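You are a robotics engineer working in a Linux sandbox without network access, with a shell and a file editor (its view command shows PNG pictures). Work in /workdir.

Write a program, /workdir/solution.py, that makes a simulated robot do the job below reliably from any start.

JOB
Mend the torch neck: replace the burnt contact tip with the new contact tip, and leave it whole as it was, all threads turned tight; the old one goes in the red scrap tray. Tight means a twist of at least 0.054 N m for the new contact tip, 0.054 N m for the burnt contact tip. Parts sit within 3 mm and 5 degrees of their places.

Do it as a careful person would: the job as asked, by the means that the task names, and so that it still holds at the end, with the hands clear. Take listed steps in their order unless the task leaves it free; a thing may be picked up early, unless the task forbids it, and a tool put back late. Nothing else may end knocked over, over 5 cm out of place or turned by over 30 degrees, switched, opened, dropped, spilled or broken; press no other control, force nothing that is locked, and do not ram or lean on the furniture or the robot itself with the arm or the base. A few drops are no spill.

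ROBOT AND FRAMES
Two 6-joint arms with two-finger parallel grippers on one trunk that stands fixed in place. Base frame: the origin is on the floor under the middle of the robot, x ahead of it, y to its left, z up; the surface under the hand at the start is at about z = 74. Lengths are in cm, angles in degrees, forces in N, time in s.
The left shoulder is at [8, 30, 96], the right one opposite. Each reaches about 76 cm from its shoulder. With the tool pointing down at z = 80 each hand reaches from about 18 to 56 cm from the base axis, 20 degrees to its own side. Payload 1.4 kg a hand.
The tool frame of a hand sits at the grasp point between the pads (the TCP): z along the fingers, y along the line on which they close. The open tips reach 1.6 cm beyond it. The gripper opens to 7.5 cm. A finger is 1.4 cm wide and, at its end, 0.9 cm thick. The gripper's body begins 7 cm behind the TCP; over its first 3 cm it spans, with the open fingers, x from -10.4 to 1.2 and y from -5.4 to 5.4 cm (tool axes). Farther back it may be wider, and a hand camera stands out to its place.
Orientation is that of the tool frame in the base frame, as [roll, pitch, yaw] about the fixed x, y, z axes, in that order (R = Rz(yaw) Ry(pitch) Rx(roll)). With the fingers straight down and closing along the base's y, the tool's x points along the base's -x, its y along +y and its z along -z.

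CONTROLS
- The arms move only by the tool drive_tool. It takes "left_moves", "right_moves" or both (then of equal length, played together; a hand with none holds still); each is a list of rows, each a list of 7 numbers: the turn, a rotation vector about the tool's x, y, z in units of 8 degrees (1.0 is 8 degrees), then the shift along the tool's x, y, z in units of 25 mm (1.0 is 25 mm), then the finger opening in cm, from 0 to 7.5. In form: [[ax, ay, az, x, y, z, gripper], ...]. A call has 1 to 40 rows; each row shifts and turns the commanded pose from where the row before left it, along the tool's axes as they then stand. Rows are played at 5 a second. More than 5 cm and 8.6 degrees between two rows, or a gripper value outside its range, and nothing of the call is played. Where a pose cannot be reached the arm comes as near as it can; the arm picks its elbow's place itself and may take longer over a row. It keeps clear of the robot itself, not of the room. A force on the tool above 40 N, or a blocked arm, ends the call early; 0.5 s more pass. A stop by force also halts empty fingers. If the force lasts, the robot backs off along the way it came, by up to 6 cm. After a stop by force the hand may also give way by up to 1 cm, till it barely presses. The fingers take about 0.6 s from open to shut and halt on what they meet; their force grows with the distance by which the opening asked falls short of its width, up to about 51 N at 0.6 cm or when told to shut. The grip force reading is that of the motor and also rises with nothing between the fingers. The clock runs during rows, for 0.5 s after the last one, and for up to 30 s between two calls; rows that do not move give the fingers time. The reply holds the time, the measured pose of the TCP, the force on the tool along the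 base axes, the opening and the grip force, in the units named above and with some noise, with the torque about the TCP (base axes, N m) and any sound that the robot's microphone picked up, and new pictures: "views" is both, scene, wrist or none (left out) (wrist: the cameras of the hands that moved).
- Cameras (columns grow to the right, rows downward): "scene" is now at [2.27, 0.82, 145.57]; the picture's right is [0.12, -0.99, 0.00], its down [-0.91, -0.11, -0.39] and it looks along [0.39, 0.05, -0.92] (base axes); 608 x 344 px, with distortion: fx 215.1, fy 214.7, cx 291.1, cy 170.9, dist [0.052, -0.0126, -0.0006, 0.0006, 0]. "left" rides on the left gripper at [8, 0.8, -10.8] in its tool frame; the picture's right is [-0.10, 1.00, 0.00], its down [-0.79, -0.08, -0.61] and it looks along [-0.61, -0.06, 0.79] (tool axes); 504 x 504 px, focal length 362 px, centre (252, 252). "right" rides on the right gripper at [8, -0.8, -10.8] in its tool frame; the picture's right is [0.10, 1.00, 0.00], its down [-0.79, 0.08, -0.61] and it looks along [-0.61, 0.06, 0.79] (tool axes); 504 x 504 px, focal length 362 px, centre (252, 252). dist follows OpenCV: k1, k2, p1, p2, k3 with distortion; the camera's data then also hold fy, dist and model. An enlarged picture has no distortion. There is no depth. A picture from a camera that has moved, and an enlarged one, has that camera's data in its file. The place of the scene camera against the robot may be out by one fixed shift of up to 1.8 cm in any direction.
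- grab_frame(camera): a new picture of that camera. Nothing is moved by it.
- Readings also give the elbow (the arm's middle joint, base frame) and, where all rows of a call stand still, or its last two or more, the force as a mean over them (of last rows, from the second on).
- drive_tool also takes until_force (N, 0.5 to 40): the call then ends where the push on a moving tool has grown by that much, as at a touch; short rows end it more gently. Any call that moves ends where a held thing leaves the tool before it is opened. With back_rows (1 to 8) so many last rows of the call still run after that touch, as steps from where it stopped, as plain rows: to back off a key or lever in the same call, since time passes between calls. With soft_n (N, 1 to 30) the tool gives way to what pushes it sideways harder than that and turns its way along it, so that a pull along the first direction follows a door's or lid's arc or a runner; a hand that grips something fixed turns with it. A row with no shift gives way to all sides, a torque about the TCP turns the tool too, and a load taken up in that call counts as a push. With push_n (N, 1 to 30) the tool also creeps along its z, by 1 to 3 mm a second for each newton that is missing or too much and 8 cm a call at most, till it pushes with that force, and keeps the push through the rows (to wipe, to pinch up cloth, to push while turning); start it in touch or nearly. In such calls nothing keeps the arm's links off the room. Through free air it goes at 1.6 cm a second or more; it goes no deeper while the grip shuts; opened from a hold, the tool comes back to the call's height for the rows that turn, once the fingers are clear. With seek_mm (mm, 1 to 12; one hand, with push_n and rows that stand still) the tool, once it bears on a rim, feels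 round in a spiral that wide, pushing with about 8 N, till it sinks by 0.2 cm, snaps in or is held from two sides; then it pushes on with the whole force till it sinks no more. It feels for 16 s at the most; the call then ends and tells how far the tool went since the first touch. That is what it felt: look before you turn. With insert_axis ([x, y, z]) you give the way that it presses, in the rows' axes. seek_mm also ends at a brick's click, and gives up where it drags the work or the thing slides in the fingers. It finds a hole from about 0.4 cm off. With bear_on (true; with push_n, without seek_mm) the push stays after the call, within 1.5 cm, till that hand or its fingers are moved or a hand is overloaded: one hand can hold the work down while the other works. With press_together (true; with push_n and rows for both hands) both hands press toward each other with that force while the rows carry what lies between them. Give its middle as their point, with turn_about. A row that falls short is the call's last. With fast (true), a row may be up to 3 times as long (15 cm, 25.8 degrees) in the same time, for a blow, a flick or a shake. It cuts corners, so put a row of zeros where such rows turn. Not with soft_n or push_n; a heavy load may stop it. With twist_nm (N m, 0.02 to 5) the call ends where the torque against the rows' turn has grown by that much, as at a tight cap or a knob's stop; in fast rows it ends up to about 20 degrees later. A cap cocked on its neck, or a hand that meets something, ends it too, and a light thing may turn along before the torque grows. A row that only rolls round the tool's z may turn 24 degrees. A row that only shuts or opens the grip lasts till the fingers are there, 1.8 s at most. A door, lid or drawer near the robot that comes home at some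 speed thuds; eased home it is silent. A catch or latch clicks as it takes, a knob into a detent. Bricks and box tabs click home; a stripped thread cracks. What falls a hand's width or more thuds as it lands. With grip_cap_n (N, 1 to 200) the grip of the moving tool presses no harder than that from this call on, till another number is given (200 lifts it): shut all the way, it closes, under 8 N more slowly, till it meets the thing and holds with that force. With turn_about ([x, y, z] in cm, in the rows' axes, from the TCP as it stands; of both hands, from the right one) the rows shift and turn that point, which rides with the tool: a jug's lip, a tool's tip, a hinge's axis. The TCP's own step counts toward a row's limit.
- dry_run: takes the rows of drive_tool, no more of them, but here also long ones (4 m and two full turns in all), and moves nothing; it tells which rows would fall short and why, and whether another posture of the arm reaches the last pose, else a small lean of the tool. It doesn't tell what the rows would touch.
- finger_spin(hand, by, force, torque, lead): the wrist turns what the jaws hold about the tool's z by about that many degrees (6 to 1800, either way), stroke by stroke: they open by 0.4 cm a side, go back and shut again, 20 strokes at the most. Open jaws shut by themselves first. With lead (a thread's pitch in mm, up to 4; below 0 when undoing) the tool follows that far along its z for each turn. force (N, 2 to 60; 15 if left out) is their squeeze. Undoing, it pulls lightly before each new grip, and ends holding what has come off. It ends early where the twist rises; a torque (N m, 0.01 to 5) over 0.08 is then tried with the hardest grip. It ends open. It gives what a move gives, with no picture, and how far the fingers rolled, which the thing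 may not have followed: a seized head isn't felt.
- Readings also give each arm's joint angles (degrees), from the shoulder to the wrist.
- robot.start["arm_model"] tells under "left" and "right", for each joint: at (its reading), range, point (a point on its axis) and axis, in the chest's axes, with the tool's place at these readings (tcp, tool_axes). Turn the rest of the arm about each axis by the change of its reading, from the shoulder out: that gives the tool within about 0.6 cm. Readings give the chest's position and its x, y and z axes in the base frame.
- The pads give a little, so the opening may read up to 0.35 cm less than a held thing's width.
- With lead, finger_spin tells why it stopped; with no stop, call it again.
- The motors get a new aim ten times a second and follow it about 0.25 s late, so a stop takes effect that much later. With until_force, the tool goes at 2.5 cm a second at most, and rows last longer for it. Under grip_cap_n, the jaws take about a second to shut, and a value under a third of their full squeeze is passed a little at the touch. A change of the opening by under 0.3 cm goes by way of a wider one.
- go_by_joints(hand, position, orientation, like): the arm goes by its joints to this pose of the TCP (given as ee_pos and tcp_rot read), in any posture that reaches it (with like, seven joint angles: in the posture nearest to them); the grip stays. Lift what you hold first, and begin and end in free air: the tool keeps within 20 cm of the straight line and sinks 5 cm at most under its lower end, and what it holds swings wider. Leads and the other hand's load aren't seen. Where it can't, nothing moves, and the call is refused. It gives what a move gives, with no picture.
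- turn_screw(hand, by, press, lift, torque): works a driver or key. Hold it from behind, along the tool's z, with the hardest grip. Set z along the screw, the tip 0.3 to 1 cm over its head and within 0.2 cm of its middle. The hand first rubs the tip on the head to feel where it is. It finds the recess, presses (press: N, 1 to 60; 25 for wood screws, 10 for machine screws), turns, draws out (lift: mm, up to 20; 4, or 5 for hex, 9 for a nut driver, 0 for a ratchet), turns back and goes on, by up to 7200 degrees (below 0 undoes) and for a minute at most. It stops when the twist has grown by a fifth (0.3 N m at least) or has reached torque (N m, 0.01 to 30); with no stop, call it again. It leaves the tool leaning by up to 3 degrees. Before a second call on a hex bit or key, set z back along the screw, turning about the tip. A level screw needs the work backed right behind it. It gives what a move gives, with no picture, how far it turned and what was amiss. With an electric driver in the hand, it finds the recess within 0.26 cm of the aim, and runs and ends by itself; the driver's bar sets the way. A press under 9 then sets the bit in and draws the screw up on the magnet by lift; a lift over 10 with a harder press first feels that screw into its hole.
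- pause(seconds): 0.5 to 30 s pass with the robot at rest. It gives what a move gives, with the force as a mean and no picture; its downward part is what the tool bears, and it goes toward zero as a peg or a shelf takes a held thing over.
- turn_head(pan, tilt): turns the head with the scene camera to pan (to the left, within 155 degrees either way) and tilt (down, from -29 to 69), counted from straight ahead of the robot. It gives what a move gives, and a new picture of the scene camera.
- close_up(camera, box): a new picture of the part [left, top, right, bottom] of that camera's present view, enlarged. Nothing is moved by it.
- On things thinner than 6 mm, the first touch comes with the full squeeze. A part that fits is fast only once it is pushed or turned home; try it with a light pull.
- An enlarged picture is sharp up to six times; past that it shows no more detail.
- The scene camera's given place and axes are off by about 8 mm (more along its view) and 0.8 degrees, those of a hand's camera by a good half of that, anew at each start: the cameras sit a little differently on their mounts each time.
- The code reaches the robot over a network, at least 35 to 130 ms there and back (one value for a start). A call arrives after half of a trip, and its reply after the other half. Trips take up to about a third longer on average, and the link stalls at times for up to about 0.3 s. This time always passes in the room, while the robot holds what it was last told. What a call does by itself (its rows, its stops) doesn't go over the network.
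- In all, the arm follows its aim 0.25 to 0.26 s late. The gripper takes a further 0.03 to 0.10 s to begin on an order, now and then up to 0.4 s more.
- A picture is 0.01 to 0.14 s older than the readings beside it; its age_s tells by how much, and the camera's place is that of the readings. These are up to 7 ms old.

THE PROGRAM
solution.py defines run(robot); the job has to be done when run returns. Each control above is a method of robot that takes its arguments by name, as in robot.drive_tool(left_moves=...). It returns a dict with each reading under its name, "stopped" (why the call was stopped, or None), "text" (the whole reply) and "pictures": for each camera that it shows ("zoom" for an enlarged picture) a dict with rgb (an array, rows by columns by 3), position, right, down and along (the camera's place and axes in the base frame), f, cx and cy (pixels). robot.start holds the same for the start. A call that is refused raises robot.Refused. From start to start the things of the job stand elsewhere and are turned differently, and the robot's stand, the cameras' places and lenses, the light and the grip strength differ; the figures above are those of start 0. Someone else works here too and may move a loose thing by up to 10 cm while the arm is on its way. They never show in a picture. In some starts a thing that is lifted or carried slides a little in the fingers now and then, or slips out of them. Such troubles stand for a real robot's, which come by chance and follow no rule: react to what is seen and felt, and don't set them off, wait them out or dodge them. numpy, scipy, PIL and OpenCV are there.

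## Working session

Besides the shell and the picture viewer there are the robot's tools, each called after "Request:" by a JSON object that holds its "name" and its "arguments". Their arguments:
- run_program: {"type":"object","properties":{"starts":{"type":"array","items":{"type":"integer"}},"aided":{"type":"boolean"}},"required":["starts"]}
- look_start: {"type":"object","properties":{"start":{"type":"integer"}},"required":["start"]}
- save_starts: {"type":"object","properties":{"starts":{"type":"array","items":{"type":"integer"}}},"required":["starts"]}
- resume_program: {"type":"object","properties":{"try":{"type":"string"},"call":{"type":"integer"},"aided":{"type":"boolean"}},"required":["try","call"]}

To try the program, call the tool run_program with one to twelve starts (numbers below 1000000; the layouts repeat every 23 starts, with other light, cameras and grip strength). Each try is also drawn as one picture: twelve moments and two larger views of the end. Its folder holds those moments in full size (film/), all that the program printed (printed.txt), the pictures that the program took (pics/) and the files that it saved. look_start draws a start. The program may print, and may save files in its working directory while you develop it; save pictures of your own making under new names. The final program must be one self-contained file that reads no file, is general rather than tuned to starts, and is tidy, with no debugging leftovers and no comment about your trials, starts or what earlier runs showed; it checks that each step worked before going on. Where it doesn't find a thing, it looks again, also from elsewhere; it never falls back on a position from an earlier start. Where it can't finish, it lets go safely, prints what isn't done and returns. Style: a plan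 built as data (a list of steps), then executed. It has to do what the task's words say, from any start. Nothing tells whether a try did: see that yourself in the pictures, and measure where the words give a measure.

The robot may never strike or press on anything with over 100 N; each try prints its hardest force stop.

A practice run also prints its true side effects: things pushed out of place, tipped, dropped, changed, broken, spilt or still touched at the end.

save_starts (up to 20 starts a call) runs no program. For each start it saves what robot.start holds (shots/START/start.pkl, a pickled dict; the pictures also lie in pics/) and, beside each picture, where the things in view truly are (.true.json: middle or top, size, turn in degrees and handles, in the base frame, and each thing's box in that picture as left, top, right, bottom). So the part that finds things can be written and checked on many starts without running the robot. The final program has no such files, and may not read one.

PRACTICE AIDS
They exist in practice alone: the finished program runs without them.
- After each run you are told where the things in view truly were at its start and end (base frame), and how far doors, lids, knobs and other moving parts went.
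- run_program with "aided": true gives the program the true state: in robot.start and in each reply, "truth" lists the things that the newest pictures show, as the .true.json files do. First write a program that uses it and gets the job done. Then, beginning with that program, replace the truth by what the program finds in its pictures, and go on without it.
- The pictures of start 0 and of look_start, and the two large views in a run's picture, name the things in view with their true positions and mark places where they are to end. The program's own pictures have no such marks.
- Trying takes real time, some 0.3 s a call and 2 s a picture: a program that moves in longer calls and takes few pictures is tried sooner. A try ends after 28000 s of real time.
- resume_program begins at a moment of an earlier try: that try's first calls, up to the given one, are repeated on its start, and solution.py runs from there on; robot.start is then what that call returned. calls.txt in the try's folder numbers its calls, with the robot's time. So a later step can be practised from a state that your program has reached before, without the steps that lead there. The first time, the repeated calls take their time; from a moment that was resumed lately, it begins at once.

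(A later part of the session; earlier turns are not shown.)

```bash
cd /workdir; cat src/e_hand.py
```

```text
# ---------------------------------------------------------------- the hand

HELD = np.array([0.0, 0.0, 1.0])    # the point between the pads through which a gripped part's axis runs
HOVER = 8.0                         # how far behind a grip the hand stops to look
# A fingertip and the edges of its outline, in the tool's frame with y counted outward from the pad.
FINGERTIP = np.array([0.68, 0.16, 1.42])
FINGER_EDGES = [((0.54, 0.005, 1.52), (-0.06, 0.005, 1.52), 12), ((0.64, 0.295, 1.29), (0.64, 0.46, 0.44), 12),
                ((0.68, 0.12, 1.415), (0.68, 0.22, 1.415), 7), ((0.65, 0.02, 1.39), (0.65, 0.07, 1.39), 4)]
# Views of the neck for the calibration: yaw from the arm's bearing, lean, distance, height over the nozzle's foot.
CALIBRATION_VIEWS = [(0, 20, 5, 13), (-55, 15, 3, 10.5), (-75, 45, 6, 7.5), (-25, 25, 4, 9.6), (0, 45, 6, 7.5),
                     (75, 45, 6, 7.5), (55, 15, 3, 10.5), (25, 8, 3, 10.5), (0, 15, 3, 9.6)]


@functools.lru_cache(maxsize=None)
def hand_points(opening):
    """Points on the fingers, the body, the wrist and the camera, in the tool's frame."""
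    points = []
    for back in (0.1, 0.8, 1.6, 2.6, 3.6, 4.6, 5.6, 6.6, 7.6):
        for x in np.linspace(-0.7 - 1.18 * back, 0.7, 2 + int(1.2 * back)):
            points += [(x, side * (opening / 2 + y), 1.6 - back) for y in (0, 0.9 + 0.18 * back) for side in (-1, 1)]
    points += itertools.product(np.linspace(-10.4, 1.2, 9), np.linspace(-5.4, 5.4, 9), (-6.5, -10))
    points += [3.5 * heading(yaw) + [-4.4, 0, z] for yaw in range(0, 360, 36) for z in range(-12, -28, -2)]
    points += itertools.product((6.9, 8.6, 10.3), (-2.5, -0.8, 0.8, 2.5), (-9.9, -11.6, -13.3))
    points += itertools.product((2.5, 4, 5.5), (-1.2, 1.2), (-11,))
    return np.array(points, float)


def upright(hold, foot, yaw):
    """The tool pose in which a held part stands upright with its foot at this point."""
    return pose(turn(UP * math.radians(yaw)), foot) @ np.linalg.inv(hold.frame())


def lean_of(hold):
    """The tool's lean at which a held part is upright."""
    return math.degrees(math.atan2(-hold.axis[0], -hold.axis[2]))


def grip_pose(part, yaw, lean):
    """The tool pose for gripping a part; for a lying one the yaw is drawn onto its axis."""
    point = part.place.at(part.grip)
    if not part.place.standing():
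        yaw += wrapped(2 * (yaw_of(part.place.axis) - yaw)) / 2
        lowest = 0.6 * math.cos(math.radians(lean)) + 0.7 * abs(math.sin(math.radians(lean)))
        point = point + UP * max(0, lowest + 0.08 - part.shape.radius)
    return tool_pose(point, yaw, lean, HELD)


class Hand(Arm):
    """An arm that knows the bench: it keeps clear of things, looks at parts, and picks them up."""

    def __init__(self, robot, side, bench):
        super().__init__(robot, side)
        self.bench = bench
        self.part = self.hold = None    # the loose part in the fingers, and its pose in the tool's frame
        self.calibrated = False
        outward = 1 if side == "left" else -1
        self.rest_q = self.solve(tool_pose([30, 40 * outward, TABLE + 24], 22 * outward, 20))

    # -- keeping clear of things

    def outline(self):
        points = hand_points(round(self.opening, 1))
        if self.part is None:
            return points
        return np.vstack([points, self.part.shape.hull(self.hold.origin, self.hold.axis)[:, ::3].reshape(-1, 3)])

    def clearance(self, q):
        points = apply(self.tool(q), self.outline())
        return min(self.bench.distances(points).min(), points[:, 2].min() - TABLE)

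    def room(self, tool, opening, skip=()):
        """The hand's clearance in a pose, as a share of what is wanted; little is wanted near the grip."""
        local = hand_points(round(opening, 1))
        points, far = apply(tool, local), np.linalg.norm(local - HELD, axis=1)
        gaps = np.minimum(self.bench.distances(points, skip), np.where(far > 4, points[:, 2] - TABLE, np.inf))
        return (gaps / np.minimum(0.3 + 0.12 * far, 1.5)).min()

    def raised(self, q, level):
        """A posture over this one in which all of the hand is above a level; failing that, the same posture."""
        tool = self.tool(q)
        bearing = self.bearing(tool[:3, 3])
        for tilt, out in ((0, 0), (8, 0), (0, 3), (16, 0), (-8, 3), (24, 0), (0, 7), (32, 0), (45, 0), (30, -5)):
            tilted = swung(tool, tool[:3, 3], heading(bearing - 90) * math.radians(tilt))
            lift = level - apply(tilted, self.outline())[:, 2].min()
            if tilt == 0 and lift <= 0:
                break
            found = self.solve(shifted(tilted, max(lift, 0) * UP + out * heading(bearing)), q, margin=2)
            if found is not None:
                return found
        return q

    def travel(self, goal):
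        """Go to a posture: up, over all things on the bench, and down; if need be, by way of the middle of the reach."""
        wanted = min(1.5, self.clearance(self.q) - 0.3, self.clearance(goal) - 0.3)
        gap = min(0.3, self.body_gap(self.q) - 0.3)
        middles = [[]] + [[np.array([bearing, 22, 62, 75, 90, 0])] for bearing in ((self.q + goal)[0] / 2, self.q[0], goal[0])]
        for middle, level in itertools.product(middles, TABLE + np.array([8.5, 12, 15.5, 19, 23])):
            stops = [self.q, self.raised(self.q, level), *middle, self.raised(goal, level), goal]
            path = []
            for a, b in zip(stops, stops[1:]):
                path += [] if a is b else self.sweep(b, a) + [b]
            if all(self.clearance(q) > wanted and self.body_gap(q) > gap for q in path):
                return self.follow(path)
        raise Trouble("the %s hand has no free way" % self.side)

    def go(self, tool):
        goal = self.solve(tool)
        if goal is None:
            raise Trouble("a place is out of the %s arm's reach" % self.side)
        self.travel(goal)

    def resting(self):
        return np.abs(self.q - self.rest_q).max() < 5

    def rest(self):
        if not self.resting():
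            self.travel(self.rest_q)

    def widest_turn(self, poses, most, opening):
        """The widest span of yaws, up to `most` degrees, in which the hand can take all of `poses(yaw)`; or None."""
        bearing = self.bearing(poses(0)[0][:3, 3])

        @functools.lru_cache(maxsize=None)
        def works(yaw):
            tools = poses(bearing + yaw)
            return all(self.room(tool, opening) > 0.6 and self.solve(tool, margin=4) is not None for tool in tools)
        for span in range(most, -1, -20):
            for middle in sorted(range(-120, 121, 10), key=abs):
                if all(works(yaw) for yaw in range(middle - span // 2, middle + span // 2 + 1, 10)):
                    return bearing + middle - span // 2, bearing + middle + span // 2
        return None

    # -- looking

    def viewpoint(self, point, yaw, lean):
        """A free posture with the hand at a point and as little more than this lean as its reach allows, or None."""
        goals = (self.solve(tool_pose(point, yaw, lean + more)) for more in range(0, 41, 5))
        return next((goal for goal in goals if goal is not None and self.clearance(goal) > 1.0), None)

    def hidden(self, points):
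        """Which points, in the hand camera's frame, the gripper hides."""
        share = np.linspace(0.01, 0.7, 70)[:, None]
        x, y, z = np.moveaxis(apply(self.eye(), points[:, None] * (1 - share)), -1, 0)
        back, out = 1.65 - z, np.abs(y) - self.opening / 2
        finger = (back > 0) & (out > 0.04) & (out < 0.4 + 0.25 * back) & (x < 0.75) & (x > -0.7 - 1.18 * back)
        return (finger | ((z < -5.8) & (x < 1.3) & (np.abs(y) < 5.5))).any(1)

    def sight(self, shape, colour, guess, reach, doubt, frame=None):
        """Find a part within `reach` cm and about `doubt` degrees of a guess, or None. Both are in the
        room's frame, unless the camera's pose in another frame is given."""
        frame = self.camera() if frame is None else frame
        guess = guess.moved(np.linalg.inv(frame))
        origin = guess.origin
        if reach > 0.8:
            picture = self.snap()
            origin, score = match(shape, picture, colour(picture), origin, guess.axis, reach)
            if score < 0.25:
                return None
        picture = self.zoom(shape.hull(origin, guess.axis))
        origin, score = match(shape, picture, colour(picture), origin, guess.axis, 0.8)
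        found = fit(shape, picture, origin, guess.axis, doubt, self.hidden)
        note("sight", arm=self, picture=picture, found=found, shape=shape, guess=guess, score=score)
        return found.moved(frame) if found.quality > 0.45 and score > 0.15 else None

    def examine(self, part, around, reach):
        """Look for a part, standing or lying, within `reach` cm of a point; its pose in the room, or None."""
        for guesses in self.bench.candidates(part, self.snap())[:3]:
            if np.linalg.norm((guesses[0].at(part.shape.middle) - around)[:2]) > reach:
                continue
            lying = [guess for guess in guesses if not guess.standing()]
            turned = [guess for guess in lying if guess.axis @ lying[0].axis < 0]
            chosen = [guess for guess in guesses if guess.standing() or guess in lying[:1] + turned[:1]]
            seen = [guess.moved(np.linalg.inv(self.camera())) for guess in chosen]
            picture = self.zoom([part.shape.hull(guess.origin, guess.axis) for guess in seen], 6)
            colour, best = part.colour(picture), Sighting(around, UP, 0.45)
            for guess, start in zip(chosen, seen):
                origin = match(part.shape, picture, colour, start.origin, start.axis, 1.0)[0]
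                found = fit(part.shape, picture, origin, start.axis, 2 if guess.standing() else 6, self.hidden)
                note("sight", arm=self, picture=picture, found=found, shape=part.shape, guess=start, score=guess.quality)
                found = found.moved(self.camera())
                rise = (found.at(part.shape.middle) - guess.at(part.shape.middle))[2]
                if found.quality > best.quality and -1.5 < rise < 2.0:
                    best = found
                if best.quality > 0.72:
                    break
            if best.quality > 0.45:
                return best
        return None

    def check_hold(self):
        """See how the held part sits in the fingers now."""
        shape, middle = self.part.shape, self.hold.at(self.part.grip)
        for reach, swing in ((0.8, 0), (2.5, 0), (2.5, 20), (2.5, -20), (2.5, 40), (2.5, -40)):
            self.feel()
            guess = self.hold.moved(swung(np.eye(4), middle, [0, math.radians(swing), 0]))
            found = self.sight(shape, self.part.colour, guess, reach, 10, self.eye())
            if found is not None and abs(found.at(self.part.grip)[1]) < 0.4:
                self.hold = found
                return
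        raise Trouble("the %s can't be made out in the fingers" % self.part.name)

    def feel(self):
        """Make sure that the held part is still between the pads."""
        if self.opening < 0.5:
            name, self.part = self.part.name, None
            raise Trouble("the %s slipped out of the fingers" % name)

    # -- calibration

    def watch_fingertip(self, side, evidence):
        """Add to the evidence of where the hand camera sees a fingertip of the open hand; what lies behind it
        changes from view to view. Returns the fingertip in the tool's frame, the ray to it, and the evidence."""
        in_tool = pose(np.diag([1, side, 1]), [0, side * 3.75, 0])
        finger = np.linalg.inv(self.mount) @ in_tool
        picture = self.zoom(apply(finger, FINGERTIP), most=4.5)
        down, right = np.gradient(cv2.GaussianBlur(picture["rgb"].astype(np.float32), (0, 0), 1.1), axis=(0, 1))
        size = len(down)
        for a, b, count in FINGER_EDGES:
            points = pixel(picture, apply(finger, np.linspace(a, b, count))) - pixel(picture, apply(finger, FINGERTIP))
            x, y = unit(points[-1] - points[0]).tolist()
            edge = np.linalg.norm(down * x - right * y, axis=2) - np.linalg.norm(right * x + down * y, axis=2)
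            edge = np.pad(np.log1p(np.maximum(edge, 0) / 2), size)
            evidence += sum(edge[row:row + size, column:column + size] for column, row in np.rint(points).astype(int) + size)
        at = np.unravel_index(np.argmax(evidence), evidence.shape)
        note("fingertip", side_=side, at=at, top=evidence.max())
        return apply(in_tool, FINGERTIP), ray(picture, at[::-1]), evidence

    def fit_errors(self, views, fingertips, shape):
        """Fit the arm's errors to its views of the upright neck and of its own fingertips.
        Returns by how many times their usual error each view and the worse fingertip miss."""
        def misses(errors):
            eye, out = self.eye(errors), []
            for q, slack, seen in views:
                found = seen.moved(self.tool(q, slack, errors) @ eye)
                out.append((found.at(shape.middle) - self.bench.neck - shape.middle * UP) / 0.08)
                out.append(np.degrees(found.axis[:2]) / (0.3 if shape is NOZZLE else 1.0))
            for end, direction, _ in fingertips:
                end = apply(np.linalg.inv(eye), end)
                out.append((end[:2] - direction[:2] * end[2]) / 0.015)
            return np.concatenate(out + [errors / ERROR_SIZE])
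        result = least_squares(misses, np.zeros(len(ERROR_SIZE)), loss="soft_l1", f_scale=2.0, max_nfev=40)
        self.errors, left = result.x, np.abs(result.fun[:-len(ERROR_SIZE)])
        note("calibrate", errors=result.x, rest=result.fun[:-len(result.x)])
        return left[:-4].reshape(-1, 5).max(1), left[-4:].max()

    def calibrate(self):
        """Look at the neck from all sides, to learn where the hand and its camera truly are."""
        neck = self.bench.neck
        shape, colour = (NOZZLE, copper) if self.bench.on_neck(self.bench.nozzle) else (HOLDER, brass)
        views, misses, finger_miss = [], np.zeros(0), 0
        fingertips = [(None, None, 0)] * 2
        self.errors = np.zeros(len(ERROR_SIZE))
        self.fingers(7.5)
        for offset, lean, distance, height in CALIBRATION_VIEWS:
            yaw = self.bearing(neck) + offset
            point = neck + UP * (height if views else max(height, 13)) - distance * heading(yaw)
            goal = self.viewpoint(point, yaw, lean)
            if goal is None:
                continue
            if not views:
                fingertips = [self.watch_fingertip(side, known[2]) for side, known in zip((-1, 1), fingertips)]
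            self.travel(goal)
            if len(views) < 4 or finger_miss > 4:
                fingertips = [self.watch_fingertip(side, known[2]) for side, known in zip((-1, 1), fingertips)]
            seen = self.sight(shape, colour, Sighting(neck, UP), 2.5 if views else 7, 8)
            if seen is not None:
                views.append((self.q, self.slack, seen.moved(np.linalg.inv(self.camera()))))
                misses, finger_miss = self.fit_errors(views, fingertips, shape)
        if (misses < 3).sum() < 4 or finger_miss > 8:
            raise Trouble("the %s hand's views of the neck and of its fingers don't agree" % self.side)
        self.calibrated = True

    # -- gripping

    def grips(self, part, skip):
        """The ways (cost, yaw, lean) in which the hand could grip a part and touch nothing but the parts in `skip`."""
        place, opening = part.place, 2 * part.shape.radius + 2.2
        bearing = self.bearing(part.middle())
        if place.standing():
            choices = itertools.product(bearing + np.arange(-105, 106, 15), (15, 22, 30, 38, 45, 52))
        else:
            choices = itertools.product(yaw_of(place.axis) + np.array([0, 180]), (-28, -15, 0, 15, 30, 40, 50))
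        for yaw, lean in choices:
            tool = grip_pose(part, yaw, lean)
            room = min(self.room(backed(tool, back), opening, skip) for back in (0, 2, 4, 6, HOVER))
            for back in (0, HOVER):
                line = np.linspace(part.middle(), apply(backed(tool, back), self.eye()[:3, 3]), 20)[2:]
                room = min(room, 0.6 + self.bench.distances(line, skip).min() / 2)
            held_at = lean if part is self.bench.burnt else lean_of(place.moved(np.linalg.inv(tool)))
            if room > 0.4:
                cost = abs(held_at - 15) / 25 + (held_at < -30) + (wrapped(yaw - bearing) / 70) ** 2
                cost += 2 * sum(hand is self and abs(wrapped(yaw - y)) < 20 and abs(lean - l) < 10 for hand, y, l in part.tried)
                yield cost + 6 * max(0, 1.3 - room) ** 2, yaw, lean

    def lifted(self, part, tool):
        """Where the hand takes a part that it has gripped."""
        return shifted(tool, 8.5 * UP) if self.bench.on_neck(part) else shifted(backed(tool, 5), 2 * UP)

    def close_in(self, part, yaw, lean):
        """From the hover, bring the fingers round a part, watching it all the way, and shut them."""
        def look():
            found = self.sight(part.shape, part.colour, part.place, 0.8, 2 if part.place.standing() else 6)
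            if found is None:
                raise Trouble("the %s is not where it was" % part.name)
            part.place = found
            return grip_pose(part, yaw, lean)
        tolerance = (0.2, 0.1, 0.2, 2.5, 6) if part.place.standing() else (0.25, 0.15, 0.1, 2.5, 4)
        self.anchor()
        self.slide(backed(grip_pose(part, yaw, lean), 3.5), 0.8)
        self.slide(look(), 0.5)
        for _ in range(3):
            target = look()
            if np.abs(self.miss(target, HELD, tolerance)[0]).max() < 1.3:
                break
            self.settle(target, HELD, tolerance, 4)
        hold = part.place.moved(np.linalg.inv(self.tool()))
        self.fingers(2 * part.shape.radius + 0.7, 2, grip_cap_n=200)
        self.fingers(0)
        self.check_grip(part)
        hold.origin[1] -= hold.at(part.grip)[1]
        self.part, self.hold = part, hold

    def check_grip(self, part):
        if abs(self.opening - 2 * part.shape.radius) > 0.5:
            raise Trouble("the fingers did not close on the %s" % part.name)

    def pull(self, height, enough, gently=False):
        """Pull upward with growing force, by aiming up to `height` cm higher; whether the hand rose `enough`.
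        A gentle pull ends as soon as the hand's lag and the force together show that it is held."""
        start, q = self.tool(), self.q
        aims = self.led(self.line(shifted(start, (height - 0.01) * UP), 0.2))
        for last in range(3, len(aims) + 1, 3):
            self.send(aims[last - 3:last] + [aims[last - 1]])
            aimed, rose = 0.2 * last, (self.tool() - start)[2, 3]
            note("pull", aim=round(aimed, 1), rose=round(rose, 2), force=self.force)
            if rose > enough:
                return True
            if gently and aimed - rose - 0.05 * self.force[2] > 0.5 + 0.4 * aimed:
                break
        self.send([q])
        return False

    def comes_free(self):
        """Whether what the fingers hold follows a light pull."""
        return self.pull(1.8, 0.65, gently=True)

    def let_go(self, back=5.0):
        """Open the fingers a little and draw them back from what they held."""
        self.anchor()
        self.fingers(min(7.5, self.opening + 2.2) if self.grip < 1 else self.grip)
        self.part = None
        self.slide(backed(self.tool(), back), 0.8)

    def laid(self, point, yaw, lean):
        """The tool pose in which the held part just touches down, with its middle over a point."""
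        tool = tool_pose(point, yaw, lean)
        middle, lowest = apply(tool, self.hold.at(self.part.shape.middle)), apply(tool, self.outline())[:, 2].min()
        return shifted(tool, point - [middle[0], middle[1], lowest])

    def way_down(self, point, leans, rise, aside=0):
        """The best yaw and lean for putting the held part down at a point from `rise` cm over it, or None.
        The yaw is to be about `aside` degrees off the arm's bearing."""
        choices = itertools.product(range(-90, 91, 15), leans)
        for offset, lean in sorted(choices, key=lambda choice: abs(abs(choice[0]) - aside) + 2 * abs(choice[1] - leans[0])):
            yaw = self.bearing(point) + offset
            tool = self.laid(point, yaw, lean)
            tools = [tool, shifted(tool, 5 * UP), shifted(tool, rise * UP), backed(tool, 5), backed(tool, rise)]
            if all(self.room(t, self.opening + 2) > 0.9 and self.solve(t) is not None for t in tools):
                return yaw, lean
        return None
```

```bash
cd /workdir; cat src/f_job.py
```

```text
# ---------------------------------------------------------------- the job

STROKE = 120            # degrees by which one stroke turns a tip
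MOST_STROKES = 30
SCREW_GRIP = 4.4        # the height at which the fingers turn a tip
STROKE_RISE = 0.04      # how far a tip travels in one stroke
CLUTCH_GRIP = 40        # N: the pads slip on a tip well above the twist that is asked, and spare the thread
TIGHT_TWIST = 0.054     # N m
PECKS = (0, 0, -0.12, 0.12, -0.24, 0.24, 0, -0.36, 0.36, -0.18, 0.18, 0)    # shifts along the camera's ray, for a search
ATTEMPTS = 8


class Job:
    """The steps of the job, and what has been done of it."""

    def __init__(self, robot):
        self.robot, self.bench = robot, Bench()
        self.hands = [Hand(robot, side, self.bench) for side in ("left", "right")]
        self.hand = self.box = self.picture = self.dark_at_first = None
        self.pans = itertools.cycle([0, 25, -25])
        self.thread = 0    # degrees that it took to undo the burnt tip
        self.scrapped = self.tight = self.closed = self.crowded = False

    # -- looking over the bench

    def overview(self):
        """A picture of the bench from the head, with both hands out of its way."""
        for hand in self.hands:
            hand.rest()
        picture = self.robot.close_up(camera="scene", box=self.box)["pictures"]["zoom"]
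        self.picture = dict(picture, camera=camera_pose(picture), cast=colour_cast(picture["rgb"]))
        note("overview", picture=self.picture)
        return self.picture

    def look_round(self):
        bench = self.bench
        view = self.robot.turn_head(pan=next(self.pans), tilt=58)["pictures"]["scene"]
        corners = [(x, y, TABLE) for x in (18, 76) for y in (-42, 42)]
        corners = np.clip(pixel(view, apply(np.linalg.inv(camera_pose(view)), corners)), 0, view["rgb"].shape[1::-1])
        self.box = np.r_[corners.min(0), corners.max(0)].astype(int).tolist()
        picture = self.overview()
        if not bench.find_neck(picture):
            raise Trouble("the torch neck is not to be seen")
        if not bench.find_tray(picture):
            raise Trouble("the scrap tray is not to be seen")
        self.dark_at_first = cv2.dilate(sooty(picture), np.ones((3, 3), np.uint8))
        bench.nozzle.place, bench.burnt.place = Sighting(bench.neck, UP), Sighting(bench.neck + SEAT_HEIGHT * UP, UP)
        self.survey(picture)
        others = [bench.tray[:3, 3]] + ([bench.new.middle()] if bench.new.place else [])
        self.hand = min(self.hands, key=lambda hand: max(hand.reach(bench.neck) + 12, *map(hand.reach, others)))

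    def survey(self, picture=None):
        """Bring what is known of the loose things up to date."""
        bench, picture = self.bench, picture or self.overview()
        bench.find_leaflet(picture)
        bench.find_tray(picture)
        for part in bench.parts:
            if bench.on_neck(part) or (part is bench.burnt and self.scrapped) or (self.hand and self.hand.part is part):
                continue
            colour = part.colour(picture) * (1 - self.dark_at_first if part is bench.burnt else 1)
            part.likely = [guesses[0] for guesses in bench.candidates(part, picture, colour)[:3]]
            if part.likely and part.likely[0].quality > 0.65:
                part.place = part.likely[0]
            note("survey", name=part.name, likely=[(p.origin, p.axis, round(p.quality, 2)) for p in part.likely])

    def search(self, part):
        """Look for a part with the hand camera: wherever the head sees something like it, then all round the neck."""
        hand, neck = self.hand, self.bench.neck
        across = heading(hand.bearing(neck) + 90)
        looks = [(place.at(part.shape.middle), 0) for place in part.likely + [part.place] if place is not None]
        looks += [(neck + aside * across, offset) for offset, aside in
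                  ((-70, 0), (70, 0), (0, 0), (0, 15), (0, -15), (-70, -14), (70, 14))]
        for point, offset in looks:
            yaw = hand.bearing(point) + offset
            point = point + 9 * UP
            goals = (hand.viewpoint(point + rise * UP - 9 * heading(yaw), yaw, 0) for rise in (0, 5, 10))
            goal = next((goal for goal in goals if goal is not None), None)
            if goal is not None:
                hand.travel(goal)
                found = hand.examine(part, neck, 40)
                if found is not None:
                    part.place = found
                    return
        part.place = None
        self.blame_nozzle(part)
        raise Trouble("the %s is not to be seen" % part.name)

    def blame_nozzle(self, part):
        """A tip that can't be seen or gripped may be too close to the nozzle."""
        nozzle = self.bench.nozzle
        self.crowded = part is not nozzle and nozzle.place is not None and not self.bench.on_neck(nozzle)

    def look_at_neck(self):
        """See whether a part that has been lost sits on the neck."""
        bench, hand = self.bench, self.hand
        lost = [part for part in bench.parts if part.place is None and part is not hand.part]
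        lost = [part for part in lost if not (part is bench.burnt and self.scrapped)]
        if not lost or hand.part is not None or not hand.calibrated:
            return
        yaw = hand.bearing(bench.neck)
        goal = hand.viewpoint(bench.neck + 11 * UP - 4 * heading(yaw), yaw, 15)
        if goal is None:
            return
        hand.travel(goal)
        hand.fingers(7.5)
        for part in lost:
            place = Sighting(bench.neck + UP * (0 if part is bench.nozzle else SEAT_HEIGHT), UP)
            found = hand.sight(part.shape, part.colour, place, 1.2, 4)
            if found is not None and np.linalg.norm(found.origin - place.origin) < 1.2:
                part.place = place

    # -- fetching and putting down

    def use(self, hand):
        if hand is not self.hand:
            self.hand.rest()
            self.hand = hand
        if not hand.calibrated:
            hand.calibrate()

    def yaws_at_neck(self, hand, part, hold):
        """The span of yaws in which the hand can fit a part that it holds so, or None."""
        heights, span = ((0, 8), 0) if part is self.bench.nozzle else ((SEAT_HEIGHT + 0.4, 6), STROKE)
        yaws = hand.widest_turn(lambda yaw: [upright(hold, self.bench.neck + h * UP, yaw) for h in heights],
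                                span, 2 * part.shape.radius)
        return yaws if yaws and yaws[1] - yaws[0] >= span / 3 else None

    def serves(self, hand, part, hold):
        """Whether the hand could take a part, held so, to where it has to go."""
        if part is self.bench.burnt:
            reaches = [other.reach(self.bench.tray[:3, 3]) for other in self.hands]
            return hand.reach(self.bench.tray[:3, 3]) <= max(50, min(reaches))
        return self.bench.on_neck(part) or self.yaws_at_neck(hand, part, hold) is not None

    def choose_grip(self, part):
        """The hand, yaw and lean with which a part is best picked up, or None. If need be, a finger may brush a loose tip."""
        for skip in ([part], [part, self.bench.burnt, self.bench.new]):
            grips = [(cost + (hand is not self.hand) * (1 if hand.calibrated else 2.5), hand, yaw, lean)
                     for hand in self.hands for cost, yaw, lean in hand.grips(part, skip)]
            usable, fallback = {}, None
            for cost, hand, yaw, lean in sorted(grips, key=lambda grip: grip[0]):
                tool = grip_pose(part, yaw, lean)
                if any(hand.solve(t, margin=4) is None for t in (tool, backed(tool, HOVER), hand.lifted(part, tool))):
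                    continue
                hold = part.place.moved(np.linalg.inv(tool))
                key = hand, round(lean_of(hold) / 3)
                if key not in usable:
                    usable[key] = self.serves(hand, part, hold)
                if usable[key]:
                    note("grip", name=part.name, hand=hand.side, yaw=round(wrapped(yaw - hand.bearing(part.middle()))), lean=lean, held=round(lean_of(hold)), cost=round(cost, 2))
                    return hand, yaw, lean
                fallback = fallback or (hand, yaw, lean)
            if fallback is not None:
                note("grip", name=part.name, fallback=fallback[0].side, yaw=round(wrapped(fallback[1] - fallback[0].bearing(part.middle()))), lean=fallback[2])
                return fallback
        return None

    def hover_at(self, part):
        """Bring open fingers before a part, following it if it is not where it was. Returns the grip that is meant."""
        bench, seen = self.bench, self.bench.on_neck(part)
        for _ in range(5):
            if not seen:
                self.survey()
                if part.place is None or part.doubted:
                    self.search(part)
            part.doubted, guess, grip = True, part.place, self.choose_grip(part)
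            if grip is None:
                self.blame_nozzle(part)
                raise Trouble("there is no way to grip the %s where it is" % part.name)
            hand, yaw, lean = grip
            self.use(hand)
            part.tried.append(grip)
            hand.fingers(2 * part.shape.radius + 2.2, grip_cap_n=200)
            hand.go(backed(grip_pose(part, yaw, lean), HOVER))
            if bench.on_neck(part):
                part.place = hand.sight(part.shape, part.colour, guess, 2.5, 3)
                if part.place is None:
                    raise Trouble("the %s is not to be seen on the neck" % part.name)
            else:
                part.place = hand.examine(part, part.middle(), 12)
            seen = part.place is not None
            if seen and np.linalg.norm(part.place.origin - guess.origin) < 1.5 and angle(part.place.axis, guess.axis) < 15:
                return grip
            note("ELSEWHERE", name=part.name, guess=guess.origin, found=part.place and part.place.origin)
            part.tried.pop()
        raise Trouble("the %s is not where it seems to be" % part.name)

    def fetch(self, part):
        """Have a part in the fingers, wherever it is now."""
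        if self.hand.part is part:
            return
        if self.hand.part is not None:
            self.put_down()
        hand, yaw, lean = self.hover_at(part)
        hand.close_in(part, yaw, lean)
        tool = hand.tool()
        target = hand.lifted(part, tool)
        if self.bench.on_neck(part) and not hand.pull(4.8, 1.2):
            raise Trouble("the %s does not come off" % part.name)
        part.taken_from, part.place = part.middle(), None
        hand.slide(shifted(tool, UP * max(2.0, (hand.tool() - tool)[2, 3] + 0.5)), 0.5)
        hand.slide(target, 0.6)
        hand.feel()
        part.doubted, part.tried = False, []

    def put_down(self):
        """Stand or lay the held part on a bare piece of the bench, out of the way of what is still to be done.
        A part that can't be stood up is laid across the arm's bearing, where it is easiest to grip anew."""
        bench, hand, part = self.bench, self.hand, self.hand.part
        lean, aside = lean_of(hand.hold), 0
        if not -29 < lean < 54:
            lean, aside = lean - math.copysign(90, lean), 80
        needed = [np.full(3, np.inf) if part.taken_from is None or not self.crowded else part.taken_from]
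        if bench.new.place is not None and not bench.on_neck(bench.new):
            grip = self.choose_grip(bench.new)
            tools = [backed(grip_pose(bench.new, *grip[1:]), back) for back in (0, HOVER)] if grip else []
            needed += [point for tool in tools for point in apply(tool, hand_points(3.4)) if point[2] < TABLE + 9]
        needed, bare = np.array(needed), bench.bare(self.picture)

        def cost(point):
            away = np.linalg.norm((needed - point)[:, :2], axis=1).min()
            free = min(bare[tuple(cell_of(point))], bench.distances(point[None] + UP)[0], 6.5)
            stretch = max(abs(hand.reach(point) - 37) - 7, 0)
            return 0.3 * np.linalg.norm((point - bench.neck)[:2]) + 0.2 * stretch - free - min(away, 5)
        floor = bench.neck - NECK_HEIGHT * UP
        points = [floor + far * heading(yaw) for far in range(6, 23, 2) for yaw in range(0, 360, 12)]
        for point in sorted(points, key=cost)[:40]:
            way = hand.way_down(point, [lean], HOVER + 2, aside) if bare[tuple(cell_of(point))] > 3 else None
            if way is not None:
                break
        else:
            raise Trouble("there is no room on the bench for the %s" % part.name)
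        note("put_down", point=point, yaw=round(way[0] - hand.bearing(point)), lean=round(way[1]), bare=round(bare[tuple(cell_of(point))], 1))
        hand.go(shifted(hand.laid(point, *way), 4 * UP))
        hand.feel()
        if part is not bench.burnt:
            hand.check_hold()
            way = way[0], lean + wrapped(4 * (lean_of(hand.hold) - lean)) / 4
        target = hand.laid(point, *way)
        hand.anchor()
        hand.slide(shifted(target, UP), 0.7)
        hand.slide(shifted(target, -0.7 * UP), 0.25)
        note("down", rest=(hand.tool() - target)[:3, 3], force=hand.force)
        hand.feel()
        part.place = hand.hold.moved(hand.tool())
        hand.let_go()

    # -- turning a tip

    def reach_for_tip(self, way):
        """Bring the open fingers round the tip on the neck. Returns the pose at which a stroke begins, and its turn."""
        hand, neck = self.hand, self.bench.neck
        best = None
        for lean in (15, 22, 30, 38):
            yaws = hand.widest_turn(lambda yaw: [tool_pose(neck + h * UP, yaw, lean, HELD) for h in (SCREW_GRIP, 9)], STROKE, 3.0)
            if yaws and (best is None or yaws[1] - yaws[0] > best[2] - best[1] + 1):
                best = lean, *yaws
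            if best and best[2] - best[1] > STROKE - 1:
                break
        if best is None or best[2] - best[1] < STROKE / 3:
            raise Trouble("the %s hand can't turn round the neck" % hand.side)
        lean, low, high = best
        start = tool_pose(neck + SCREW_GRIP * UP, low if way > 0 else high, lean, HELD)
        hand.fingers(3.2)
        hand.go(shifted(start, 4.5 * UP))
        hand.anchor()
        if hand.sight(HOLDER, brass, Sighting(neck, UP), 0.8, 2) is None:
            raise Trouble("the tip's holder is not to be seen")
        hand.slide(start, 0.6)
        note("strokes", lean=lean, low=low - hand.bearing(neck), high=high - hand.bearing(neck))
        return start, way * (high - low)

    def stroke(self, part, start, degrees, grip):
        """Grip the tip on the neck and turn it once. Returns the twist that the hand feels at the end."""
        hand = self.hand
        if hand.settle(start, HELD, (0.15, 0.2, 0.2, 1.5, 6)) > 3:
            raise Trouble("the fingers can't be brought round the %s" % part.name)
        hand.fingers(0, 4 if grip > 100 else 7, grip_cap_n=grip)
        if hand.opening < 0.5:
            part.place = None
        hand.check_grip(part)
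        start = shifted(start, UP * (apply(hand.tool(), HELD) - apply(start, HELD)))
        path = hand.arc(start, self.bench.neck, degrees, STROKE_RISE * degrees / STROKE)
        aims = hand.led(path)
        hand.send(aims + aims[-1:] * 2)
        twist = -math.copysign(1, degrees) * hand.moment[2]
        note("stroke", twist=twist, lag=(hand.q - hand.aim).round(1), force=hand.force, moment=hand.moment, at=apply(hand.tool(), HELD) - self.bench.neck, o=hand.opening)
        hand.send(path[-1:])
        return twist

    def stroke_back(self, start, degrees):
        hand, neck = self.hand, self.bench.neck
        hand.fingers(3.0, 3)
        hand.follow(hand.arc(swung(start, neck, UP * math.radians(degrees)), neck, -degrees))

    def height_on_neck(self, part, expected):
        """How high the foot of a part on the neck is, measured against the neck itself; None if it is not there."""
        hand, neck = self.hand, self.bench.neck
        found = hand.sight(part.shape, part.colour, Sighting(neck + expected * UP, UP), 0.8, 2)
        if found is None:
            return None
        eye, middle = hand.camera()[:3, 3], found.at(part.shape.middle)
        holder = None if part is self.bench.nozzle else hand.sight(HOLDER, brass, Sighting(neck, UP), 0.8, 2)
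        base = neck + HOLDER.middle * UP if holder is None else holder.at(HOLDER.middle)
        far = np.linalg.norm((neck - eye)[:2])
        levels = [eye[2] + (p - eye)[2] * far / np.linalg.norm((p - eye)[:2]) for p in (middle, base)]
        height = levels[0] - part.shape.middle - levels[1] + HOLDER.middle
        note("height", name=part.name, height=height, plain=found.origin - neck)
        return height if np.linalg.norm((middle - base)[:2]) < 0.7 else None

    # -- fitting a part to the neck

    def mouth(self):
        """Where the hand camera sees the middle of the holder's top."""
        holder = self.hand.sight(HOLDER, brass, Sighting(self.bench.neck, UP), 0.8, 1.5)
        if holder is None or np.linalg.norm(holder.origin - self.bench.neck) > 1.2:
            raise Trouble("the tip's holder is not to be seen")
        return holder.at(HOLDER.middle) + (MOUTH_HEIGHT - HOLDER.middle) * UP

    def line_up(self, yaw, height):
        """Hold the part upright with its foot at a height over the holder's top. Returns the middle of that top."""
        hand, tolerance = self.hand, (0.2, 0.2, 0.3, 2, 8)
        for _ in range(3):
            hand.check_hold()
            mouth = self.mouth()
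            target = upright(hand.hold, mouth + height * UP, yaw)
            miss = np.abs(hand.miss(target, hand.hold.origin, tolerance)[0]).max()
            if miss > 2.5:
                hand.slide(target, 0.4)
            if hand.settle(target, hand.hold.origin, tolerance) < 1.3 and miss < 2.5:
                break
        return mouth

    def peck(self, aim, yaw, depth):
        """Lower the held part onto a point, aiming `depth` below it. Returns the tool's pose before that."""
        hand, foot = self.hand, self.hand.hold.origin
        way, step = hand.shoulder_way(foot)
        over = hand.tool(hand.trace([upright(hand.hold, aim, yaw)])[0] + 0.6 * step)
        hand.settle(over, foot, (0.06, 0.06, 0.25, 1.2, 8), 8, way)
        over = hand.tool()
        hand.bob(foot, aim[2] - depth)
        hand.feel()
        return over

    def feel_in(self, yaw, depth, sunk, aside):
        """Peck at the holder's top till the held part's foot goes `sunk` deeper than it does on the rim; a first
        peck `aside` gauges that rim. Returns the point at which the foot went in."""
        hand = self.hand
        mouth = self.line_up(yaw, 0.8)
        aim, rests = mouth + aside * heading(yaw + 90), []
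        for shift in PECKS:
            over = self.peck(aim, yaw, depth)
            level = apply(hand.tool(), hand.hold.origin)[2]
            rim = np.median([apply(tool, hand.hold.origin)[2] for tool in rests] or [mouth[2] - 0.25])
            note("peck", aim=aim - mouth, foot=apply(hand.tool(), hand.hold.origin) - mouth, rim=round(rim - mouth[2], 2), force=hand.force)
            if level < rim - sunk and (rests or not aside):
                return aim
            rests.append(hand.tool())
            hand.check_hold()
            # A picture tells little along the camera's ray; that the foot rests on the rim makes up for it.
            foot = apply(hand.tool(), hand.hold.origin)
            off, along = foot - self.mouth(), unit(foot - hand.camera()[:3, 3])
            note("off", seen=off, along=along)
            off -= along * off[2] * along[2] / (along[2] ** 2 + 0.07)
            start = apply(over, hand.hold.origin)
            aim = start + hand.shoulder_way(hand.hold.origin)[0] * (mouth - start)[2]
            aim[:2] += shift * unit(along[:2]) - off[:2]
            hand.bob(hand.hold.origin, foot[2] + 0.75)
        raise Trouble("the %s does not go over the holder's top" % hand.part.name)

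    def bring_to_neck(self, part, height):
        """Fetch a part and hold it over the neck. Returns the span of yaws that is open to the hand."""
        self.fetch(part)
        hand = self.hand
        hand.check_hold()
        yaws = self.yaws_at_neck(hand, part, hand.hold)
        if yaws is None:
            self.put_down()
            raise Trouble("the %s has to be gripped anew" % part.name)
        hand.go(upright(hand.hold, self.bench.neck + height * UP, yaws[1]))
        hand.anchor()
        return yaws

    # -- the steps

    def calibrate(self):
        self.hand.calibrate()

    def take_nozzle_off(self):
        self.fetch(self.bench.nozzle)
        self.hand.check_hold()
        self.put_down()

    def move_nozzle(self):
        self.take_nozzle_off()
        self.crowded = False

    def unscrew(self):
        hand, burnt = self.hand, self.bench.burnt
        start, degrees = self.reach_for_tip(1)
        for _ in range(MOST_STROKES):
            self.stroke(burnt, start, degrees, 200)
            self.thread += degrees
            tool = hand.tool()
            if hand.comes_free():
                hold = Sighting(self.bench.neck + (MOUTH_HEIGHT - 0.3) * UP, UP).moved(np.linalg.inv(tool))
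                hand.part, hand.hold, burnt.place = burnt, hold, None
                hand.slide(shifted(tool, 3.5 * UP), 0.5)
                return hand.feel()
            self.stroke_back(start, degrees)
        raise Trouble("the burnt tip does not come loose")

    def scrap(self):
        bench, burnt = self.bench, self.bench.burnt
        if self.hand.part is not burnt:
            self.survey()
            if burnt.place is not None and bench.in_tray(burnt.middle()):
                self.scrapped = True
                return
            self.fetch(burnt)
        hand = self.hand
        for height in (HOVER, HOVER, HOVER, 5, 5, 0.3):
            floor = bench.tray[:3, 3] + TRAY_FLOOR * UP
            way = hand.way_down(floor, [15, 22, 30, 38, 45, 52], HOVER)
            if way is None:
                self.put_down()
                raise Trouble("the scrap tray is out of the %s hand's reach" % hand.side)
            target = shifted(hand.laid(floor, *way), height * UP)
            far = np.linalg.norm((target - hand.tool())[:3, 3])
            if far < 1.2:
                continue
            if height > 1:
                hand.go(target)
            else:
                hand.anchor()
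                hand.slide(target, 0.6)
            hand.feel()
            if not bench.find_tray(hand.snap()) and not self.tray_from_head():
                raise Trouble("the scrap tray is not to be seen")
        middle = apply(hand.tool(), hand.hold.at(burnt.shape.middle))
        if np.linalg.norm((middle - bench.tray[:3, 3])[:2]) > 2.5:
            raise Trouble("the scrap tray has moved")
        hand.let_go(HOVER)
        picture = hand.snap()
        note("hand", arm=hand, picture=picture)
        bench.find_tray(picture)
        self.scrapped = any(bench.in_tray(guesses[0].at(burnt.shape.middle)) for guesses in bench.candidates(burnt, picture))
        if not self.scrapped:
            self.survey()
            self.scrapped = burnt.place is None or bench.in_tray(burnt.middle())

    def tray_from_head(self):
        picture = self.robot.close_up(camera="scene", box=self.box)["pictures"]["zoom"]
        return self.bench.find_tray(dict(picture, camera=camera_pose(picture), cast=self.picture["cast"]))

    def start_tip(self):
        new = self.bench.new
        low, high = self.bring_to_neck(new, 5.5)
        hand = self.hand
        for _ in range(3):
            self.feel_in(high, depth=0.7, sunk=0.14, aside=0.45)
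            hand.anchor()
            hand.follow(hand.arc(shifted(hand.tool(), -0.35 * UP), self.bench.neck, low - high, -STROKE_RISE))
            note("turned", foot=apply(hand.tool(), hand.hold.origin) - self.bench.neck, force=hand.force)
            hand.feel()
            if not hand.comes_free():
                break
            hand.slide(shifted(hand.tool(), 1.5 * UP), 0.4)
            hand.feel()
            hand.go(upright(hand.hold, self.bench.neck + 5 * UP, high))
        else:
            raise Trouble("the new tip does not take the thread")
        new.place = Sighting(self.bench.neck + SEAT_HEIGHT * UP, UP)
        hand.let_go(4)
        if self.height_on_neck(new, MOUTH_HEIGHT - 0.4) is None:
            new.place = None
            raise Trouble("the new tip did not stay in the holder")

    def tighten(self):
        """Turn till the tip sits on its shoulder and the pads slip on it against more than the twist that is asked."""
        hand, new = self.hand, self.bench.new
        start, degrees = self.reach_for_tip(-1)
        twists = []
        for count in range(1, MOST_STROKES):
            twists.append(self.stroke(new, start, degrees, CLUTCH_GRIP))
            self.stroke_back(start, degrees)
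            if count * abs(degrees) > self.thread and count > 2 and min(twists[-2:]) > TIGHT_TWIST + 0.04:
                height = self.height_on_neck(new, SEAT_HEIGHT)
                if height is not None and height < SEAT_HEIGHT + 0.2:
                    self.tight = True
                    return hand.let_go()
        raise Trouble("the new tip does not come tight")

    def fit_nozzle(self):
        bench, nozzle = self.bench, self.bench.nozzle
        yaw = self.bring_to_neck(nozzle, 8)[1]
        hand = self.hand
        hand.slide(upright(hand.hold, self.line_up(yaw, 4.1) + 0.9 * UP, yaw), 0.4)
        neck = self.feel_in(yaw, depth=1.4, sunk=0.5, aside=0) - MOUTH_HEIGHT * UP
        aims = hand.led(hand.line(upright(hand.hold, neck, yaw), 0.25))
        aims += [aims[-1] + force * hand.per_newton(hand.hold.origin) for force in range(2, 33, 2)]
        snapped = False
        for first in range(0, len(aims), 2):
            hand.send(aims[first:first + 2])
            height = (apply(hand.tool(), hand.hold.origin) - neck)[2]
            note("push", foot=apply(hand.tool(), hand.hold.origin) - neck, force=hand.force, tilt=np.degrees(hand.hold.moved(hand.tool()).axis[:2]))
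            if snapped or hand.force[2] > 32:
                break
            snapped = "snap" in hand.reply["text"] and height < 0.6
        hand.anchor()
        tool = hand.tool()
        if hand.comes_free():
            hand.slide(shifted(tool, (8 - height) * UP), 0.5)
            raise Trouble("the nozzle does not snap on")
        nozzle.place = Sighting(bench.neck, UP)
        hand.let_go(HOVER)
        height = self.height_on_neck(nozzle, 0)
        if height is None or height > (0.25 if snapped else 0.12):
            raise Trouble("the nozzle is not home")
        self.closed = True

    def withdraw(self):
        for hand in self.hands:
            hand.rest()

    # -- after trouble

    def recover(self):
        """Get the hand clear, keeping only a part that is loose in it, and look at the bench anew."""
        hand = self.hand
        if hand is None:
            return
        hand.read(self.robot.pause(seconds=1.0))
        hand.anchor()
        part = hand.part
        if part is not None and hand.opening > 0.5:
            part.place = hand.hold.moved(hand.tool())
            if not self.bench.on_neck(part) or hand.comes_free():
                level = self.bench.neck[2] + 8 if self.bench.on_neck(part) else TABLE + 5
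                lift = max(0, level - part.place.origin[2])
                part.place = None
                return hand.slide(shifted(hand.tool(), lift * UP), 0.5)
        elif part is not None:
            part.place = hand.part = None
        if hand.grip < 1 or hand.clearance(hand.q) < 2:
            hand.let_go(4)
        self.look_at_neck()
        self.survey()

    def give_up(self):
        if self.hand is not None and self.hand.part is not None:
            self.put_down()
        self.withdraw()


Step = collections.namedtuple("Step", "name act done")
PLAN = [
    Step("find the torch neck and the scrap tray", Job.look_round, lambda job: job.hand is not None),
    Step("calibrate the hand on the neck", Job.calibrate, lambda job: job.hand.calibrated),
    Step("take the nozzle off", Job.take_nozzle_off,
         lambda job: job.tight or not (job.bench.on_neck(job.bench.nozzle) or job.hand.part is job.bench.nozzle)),
    Step("move the nozzle out of the way", Job.move_nozzle, lambda job: not job.crowded),
    Step("unscrew the burnt tip", Job.unscrew, lambda job: not job.bench.on_neck(job.bench.burnt)),
    Step("put the burnt tip in the scrap tray", Job.scrap, lambda job: job.scrapped),
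    Step("start the new tip in its thread", Job.start_tip, lambda job: job.bench.on_neck(job.bench.new)),
    Step("screw the new tip tight", Job.tighten, lambda job: job.tight),
    Step("push the nozzle back on", Job.fit_nozzle, lambda job: job.closed),
    Step("draw the hands clear", Job.withdraw, lambda job: all(hand.resting() for hand in job.hands)),
]


def run(robot):
    job, tries = Job(robot), collections.Counter()

    def attempt(act):
        try:
            act(job)
        except (Trouble, robot.Refused) as trouble:
            print("Trouble:", trouble)
            note("TROUBLE", what=trouble)
            return False
        return True

    while True:
        step = next((step for step in PLAN if not step.done(job)), None)
        if step is None:
            print("Done: the new tip is tight, the nozzle is on, and the burnt tip is in the scrap tray.")
            return
        tries[step] += 1
        if tries[step] > ATTEMPTS:
            attempt(Job.give_up)
            print("Not done:", "; ".join(later.name for later in PLAN[PLAN.index(step):-1]))
            return
        note("STEP", name=step.name)
        if not attempt(step.act):
            attempt(Job.recover)
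```

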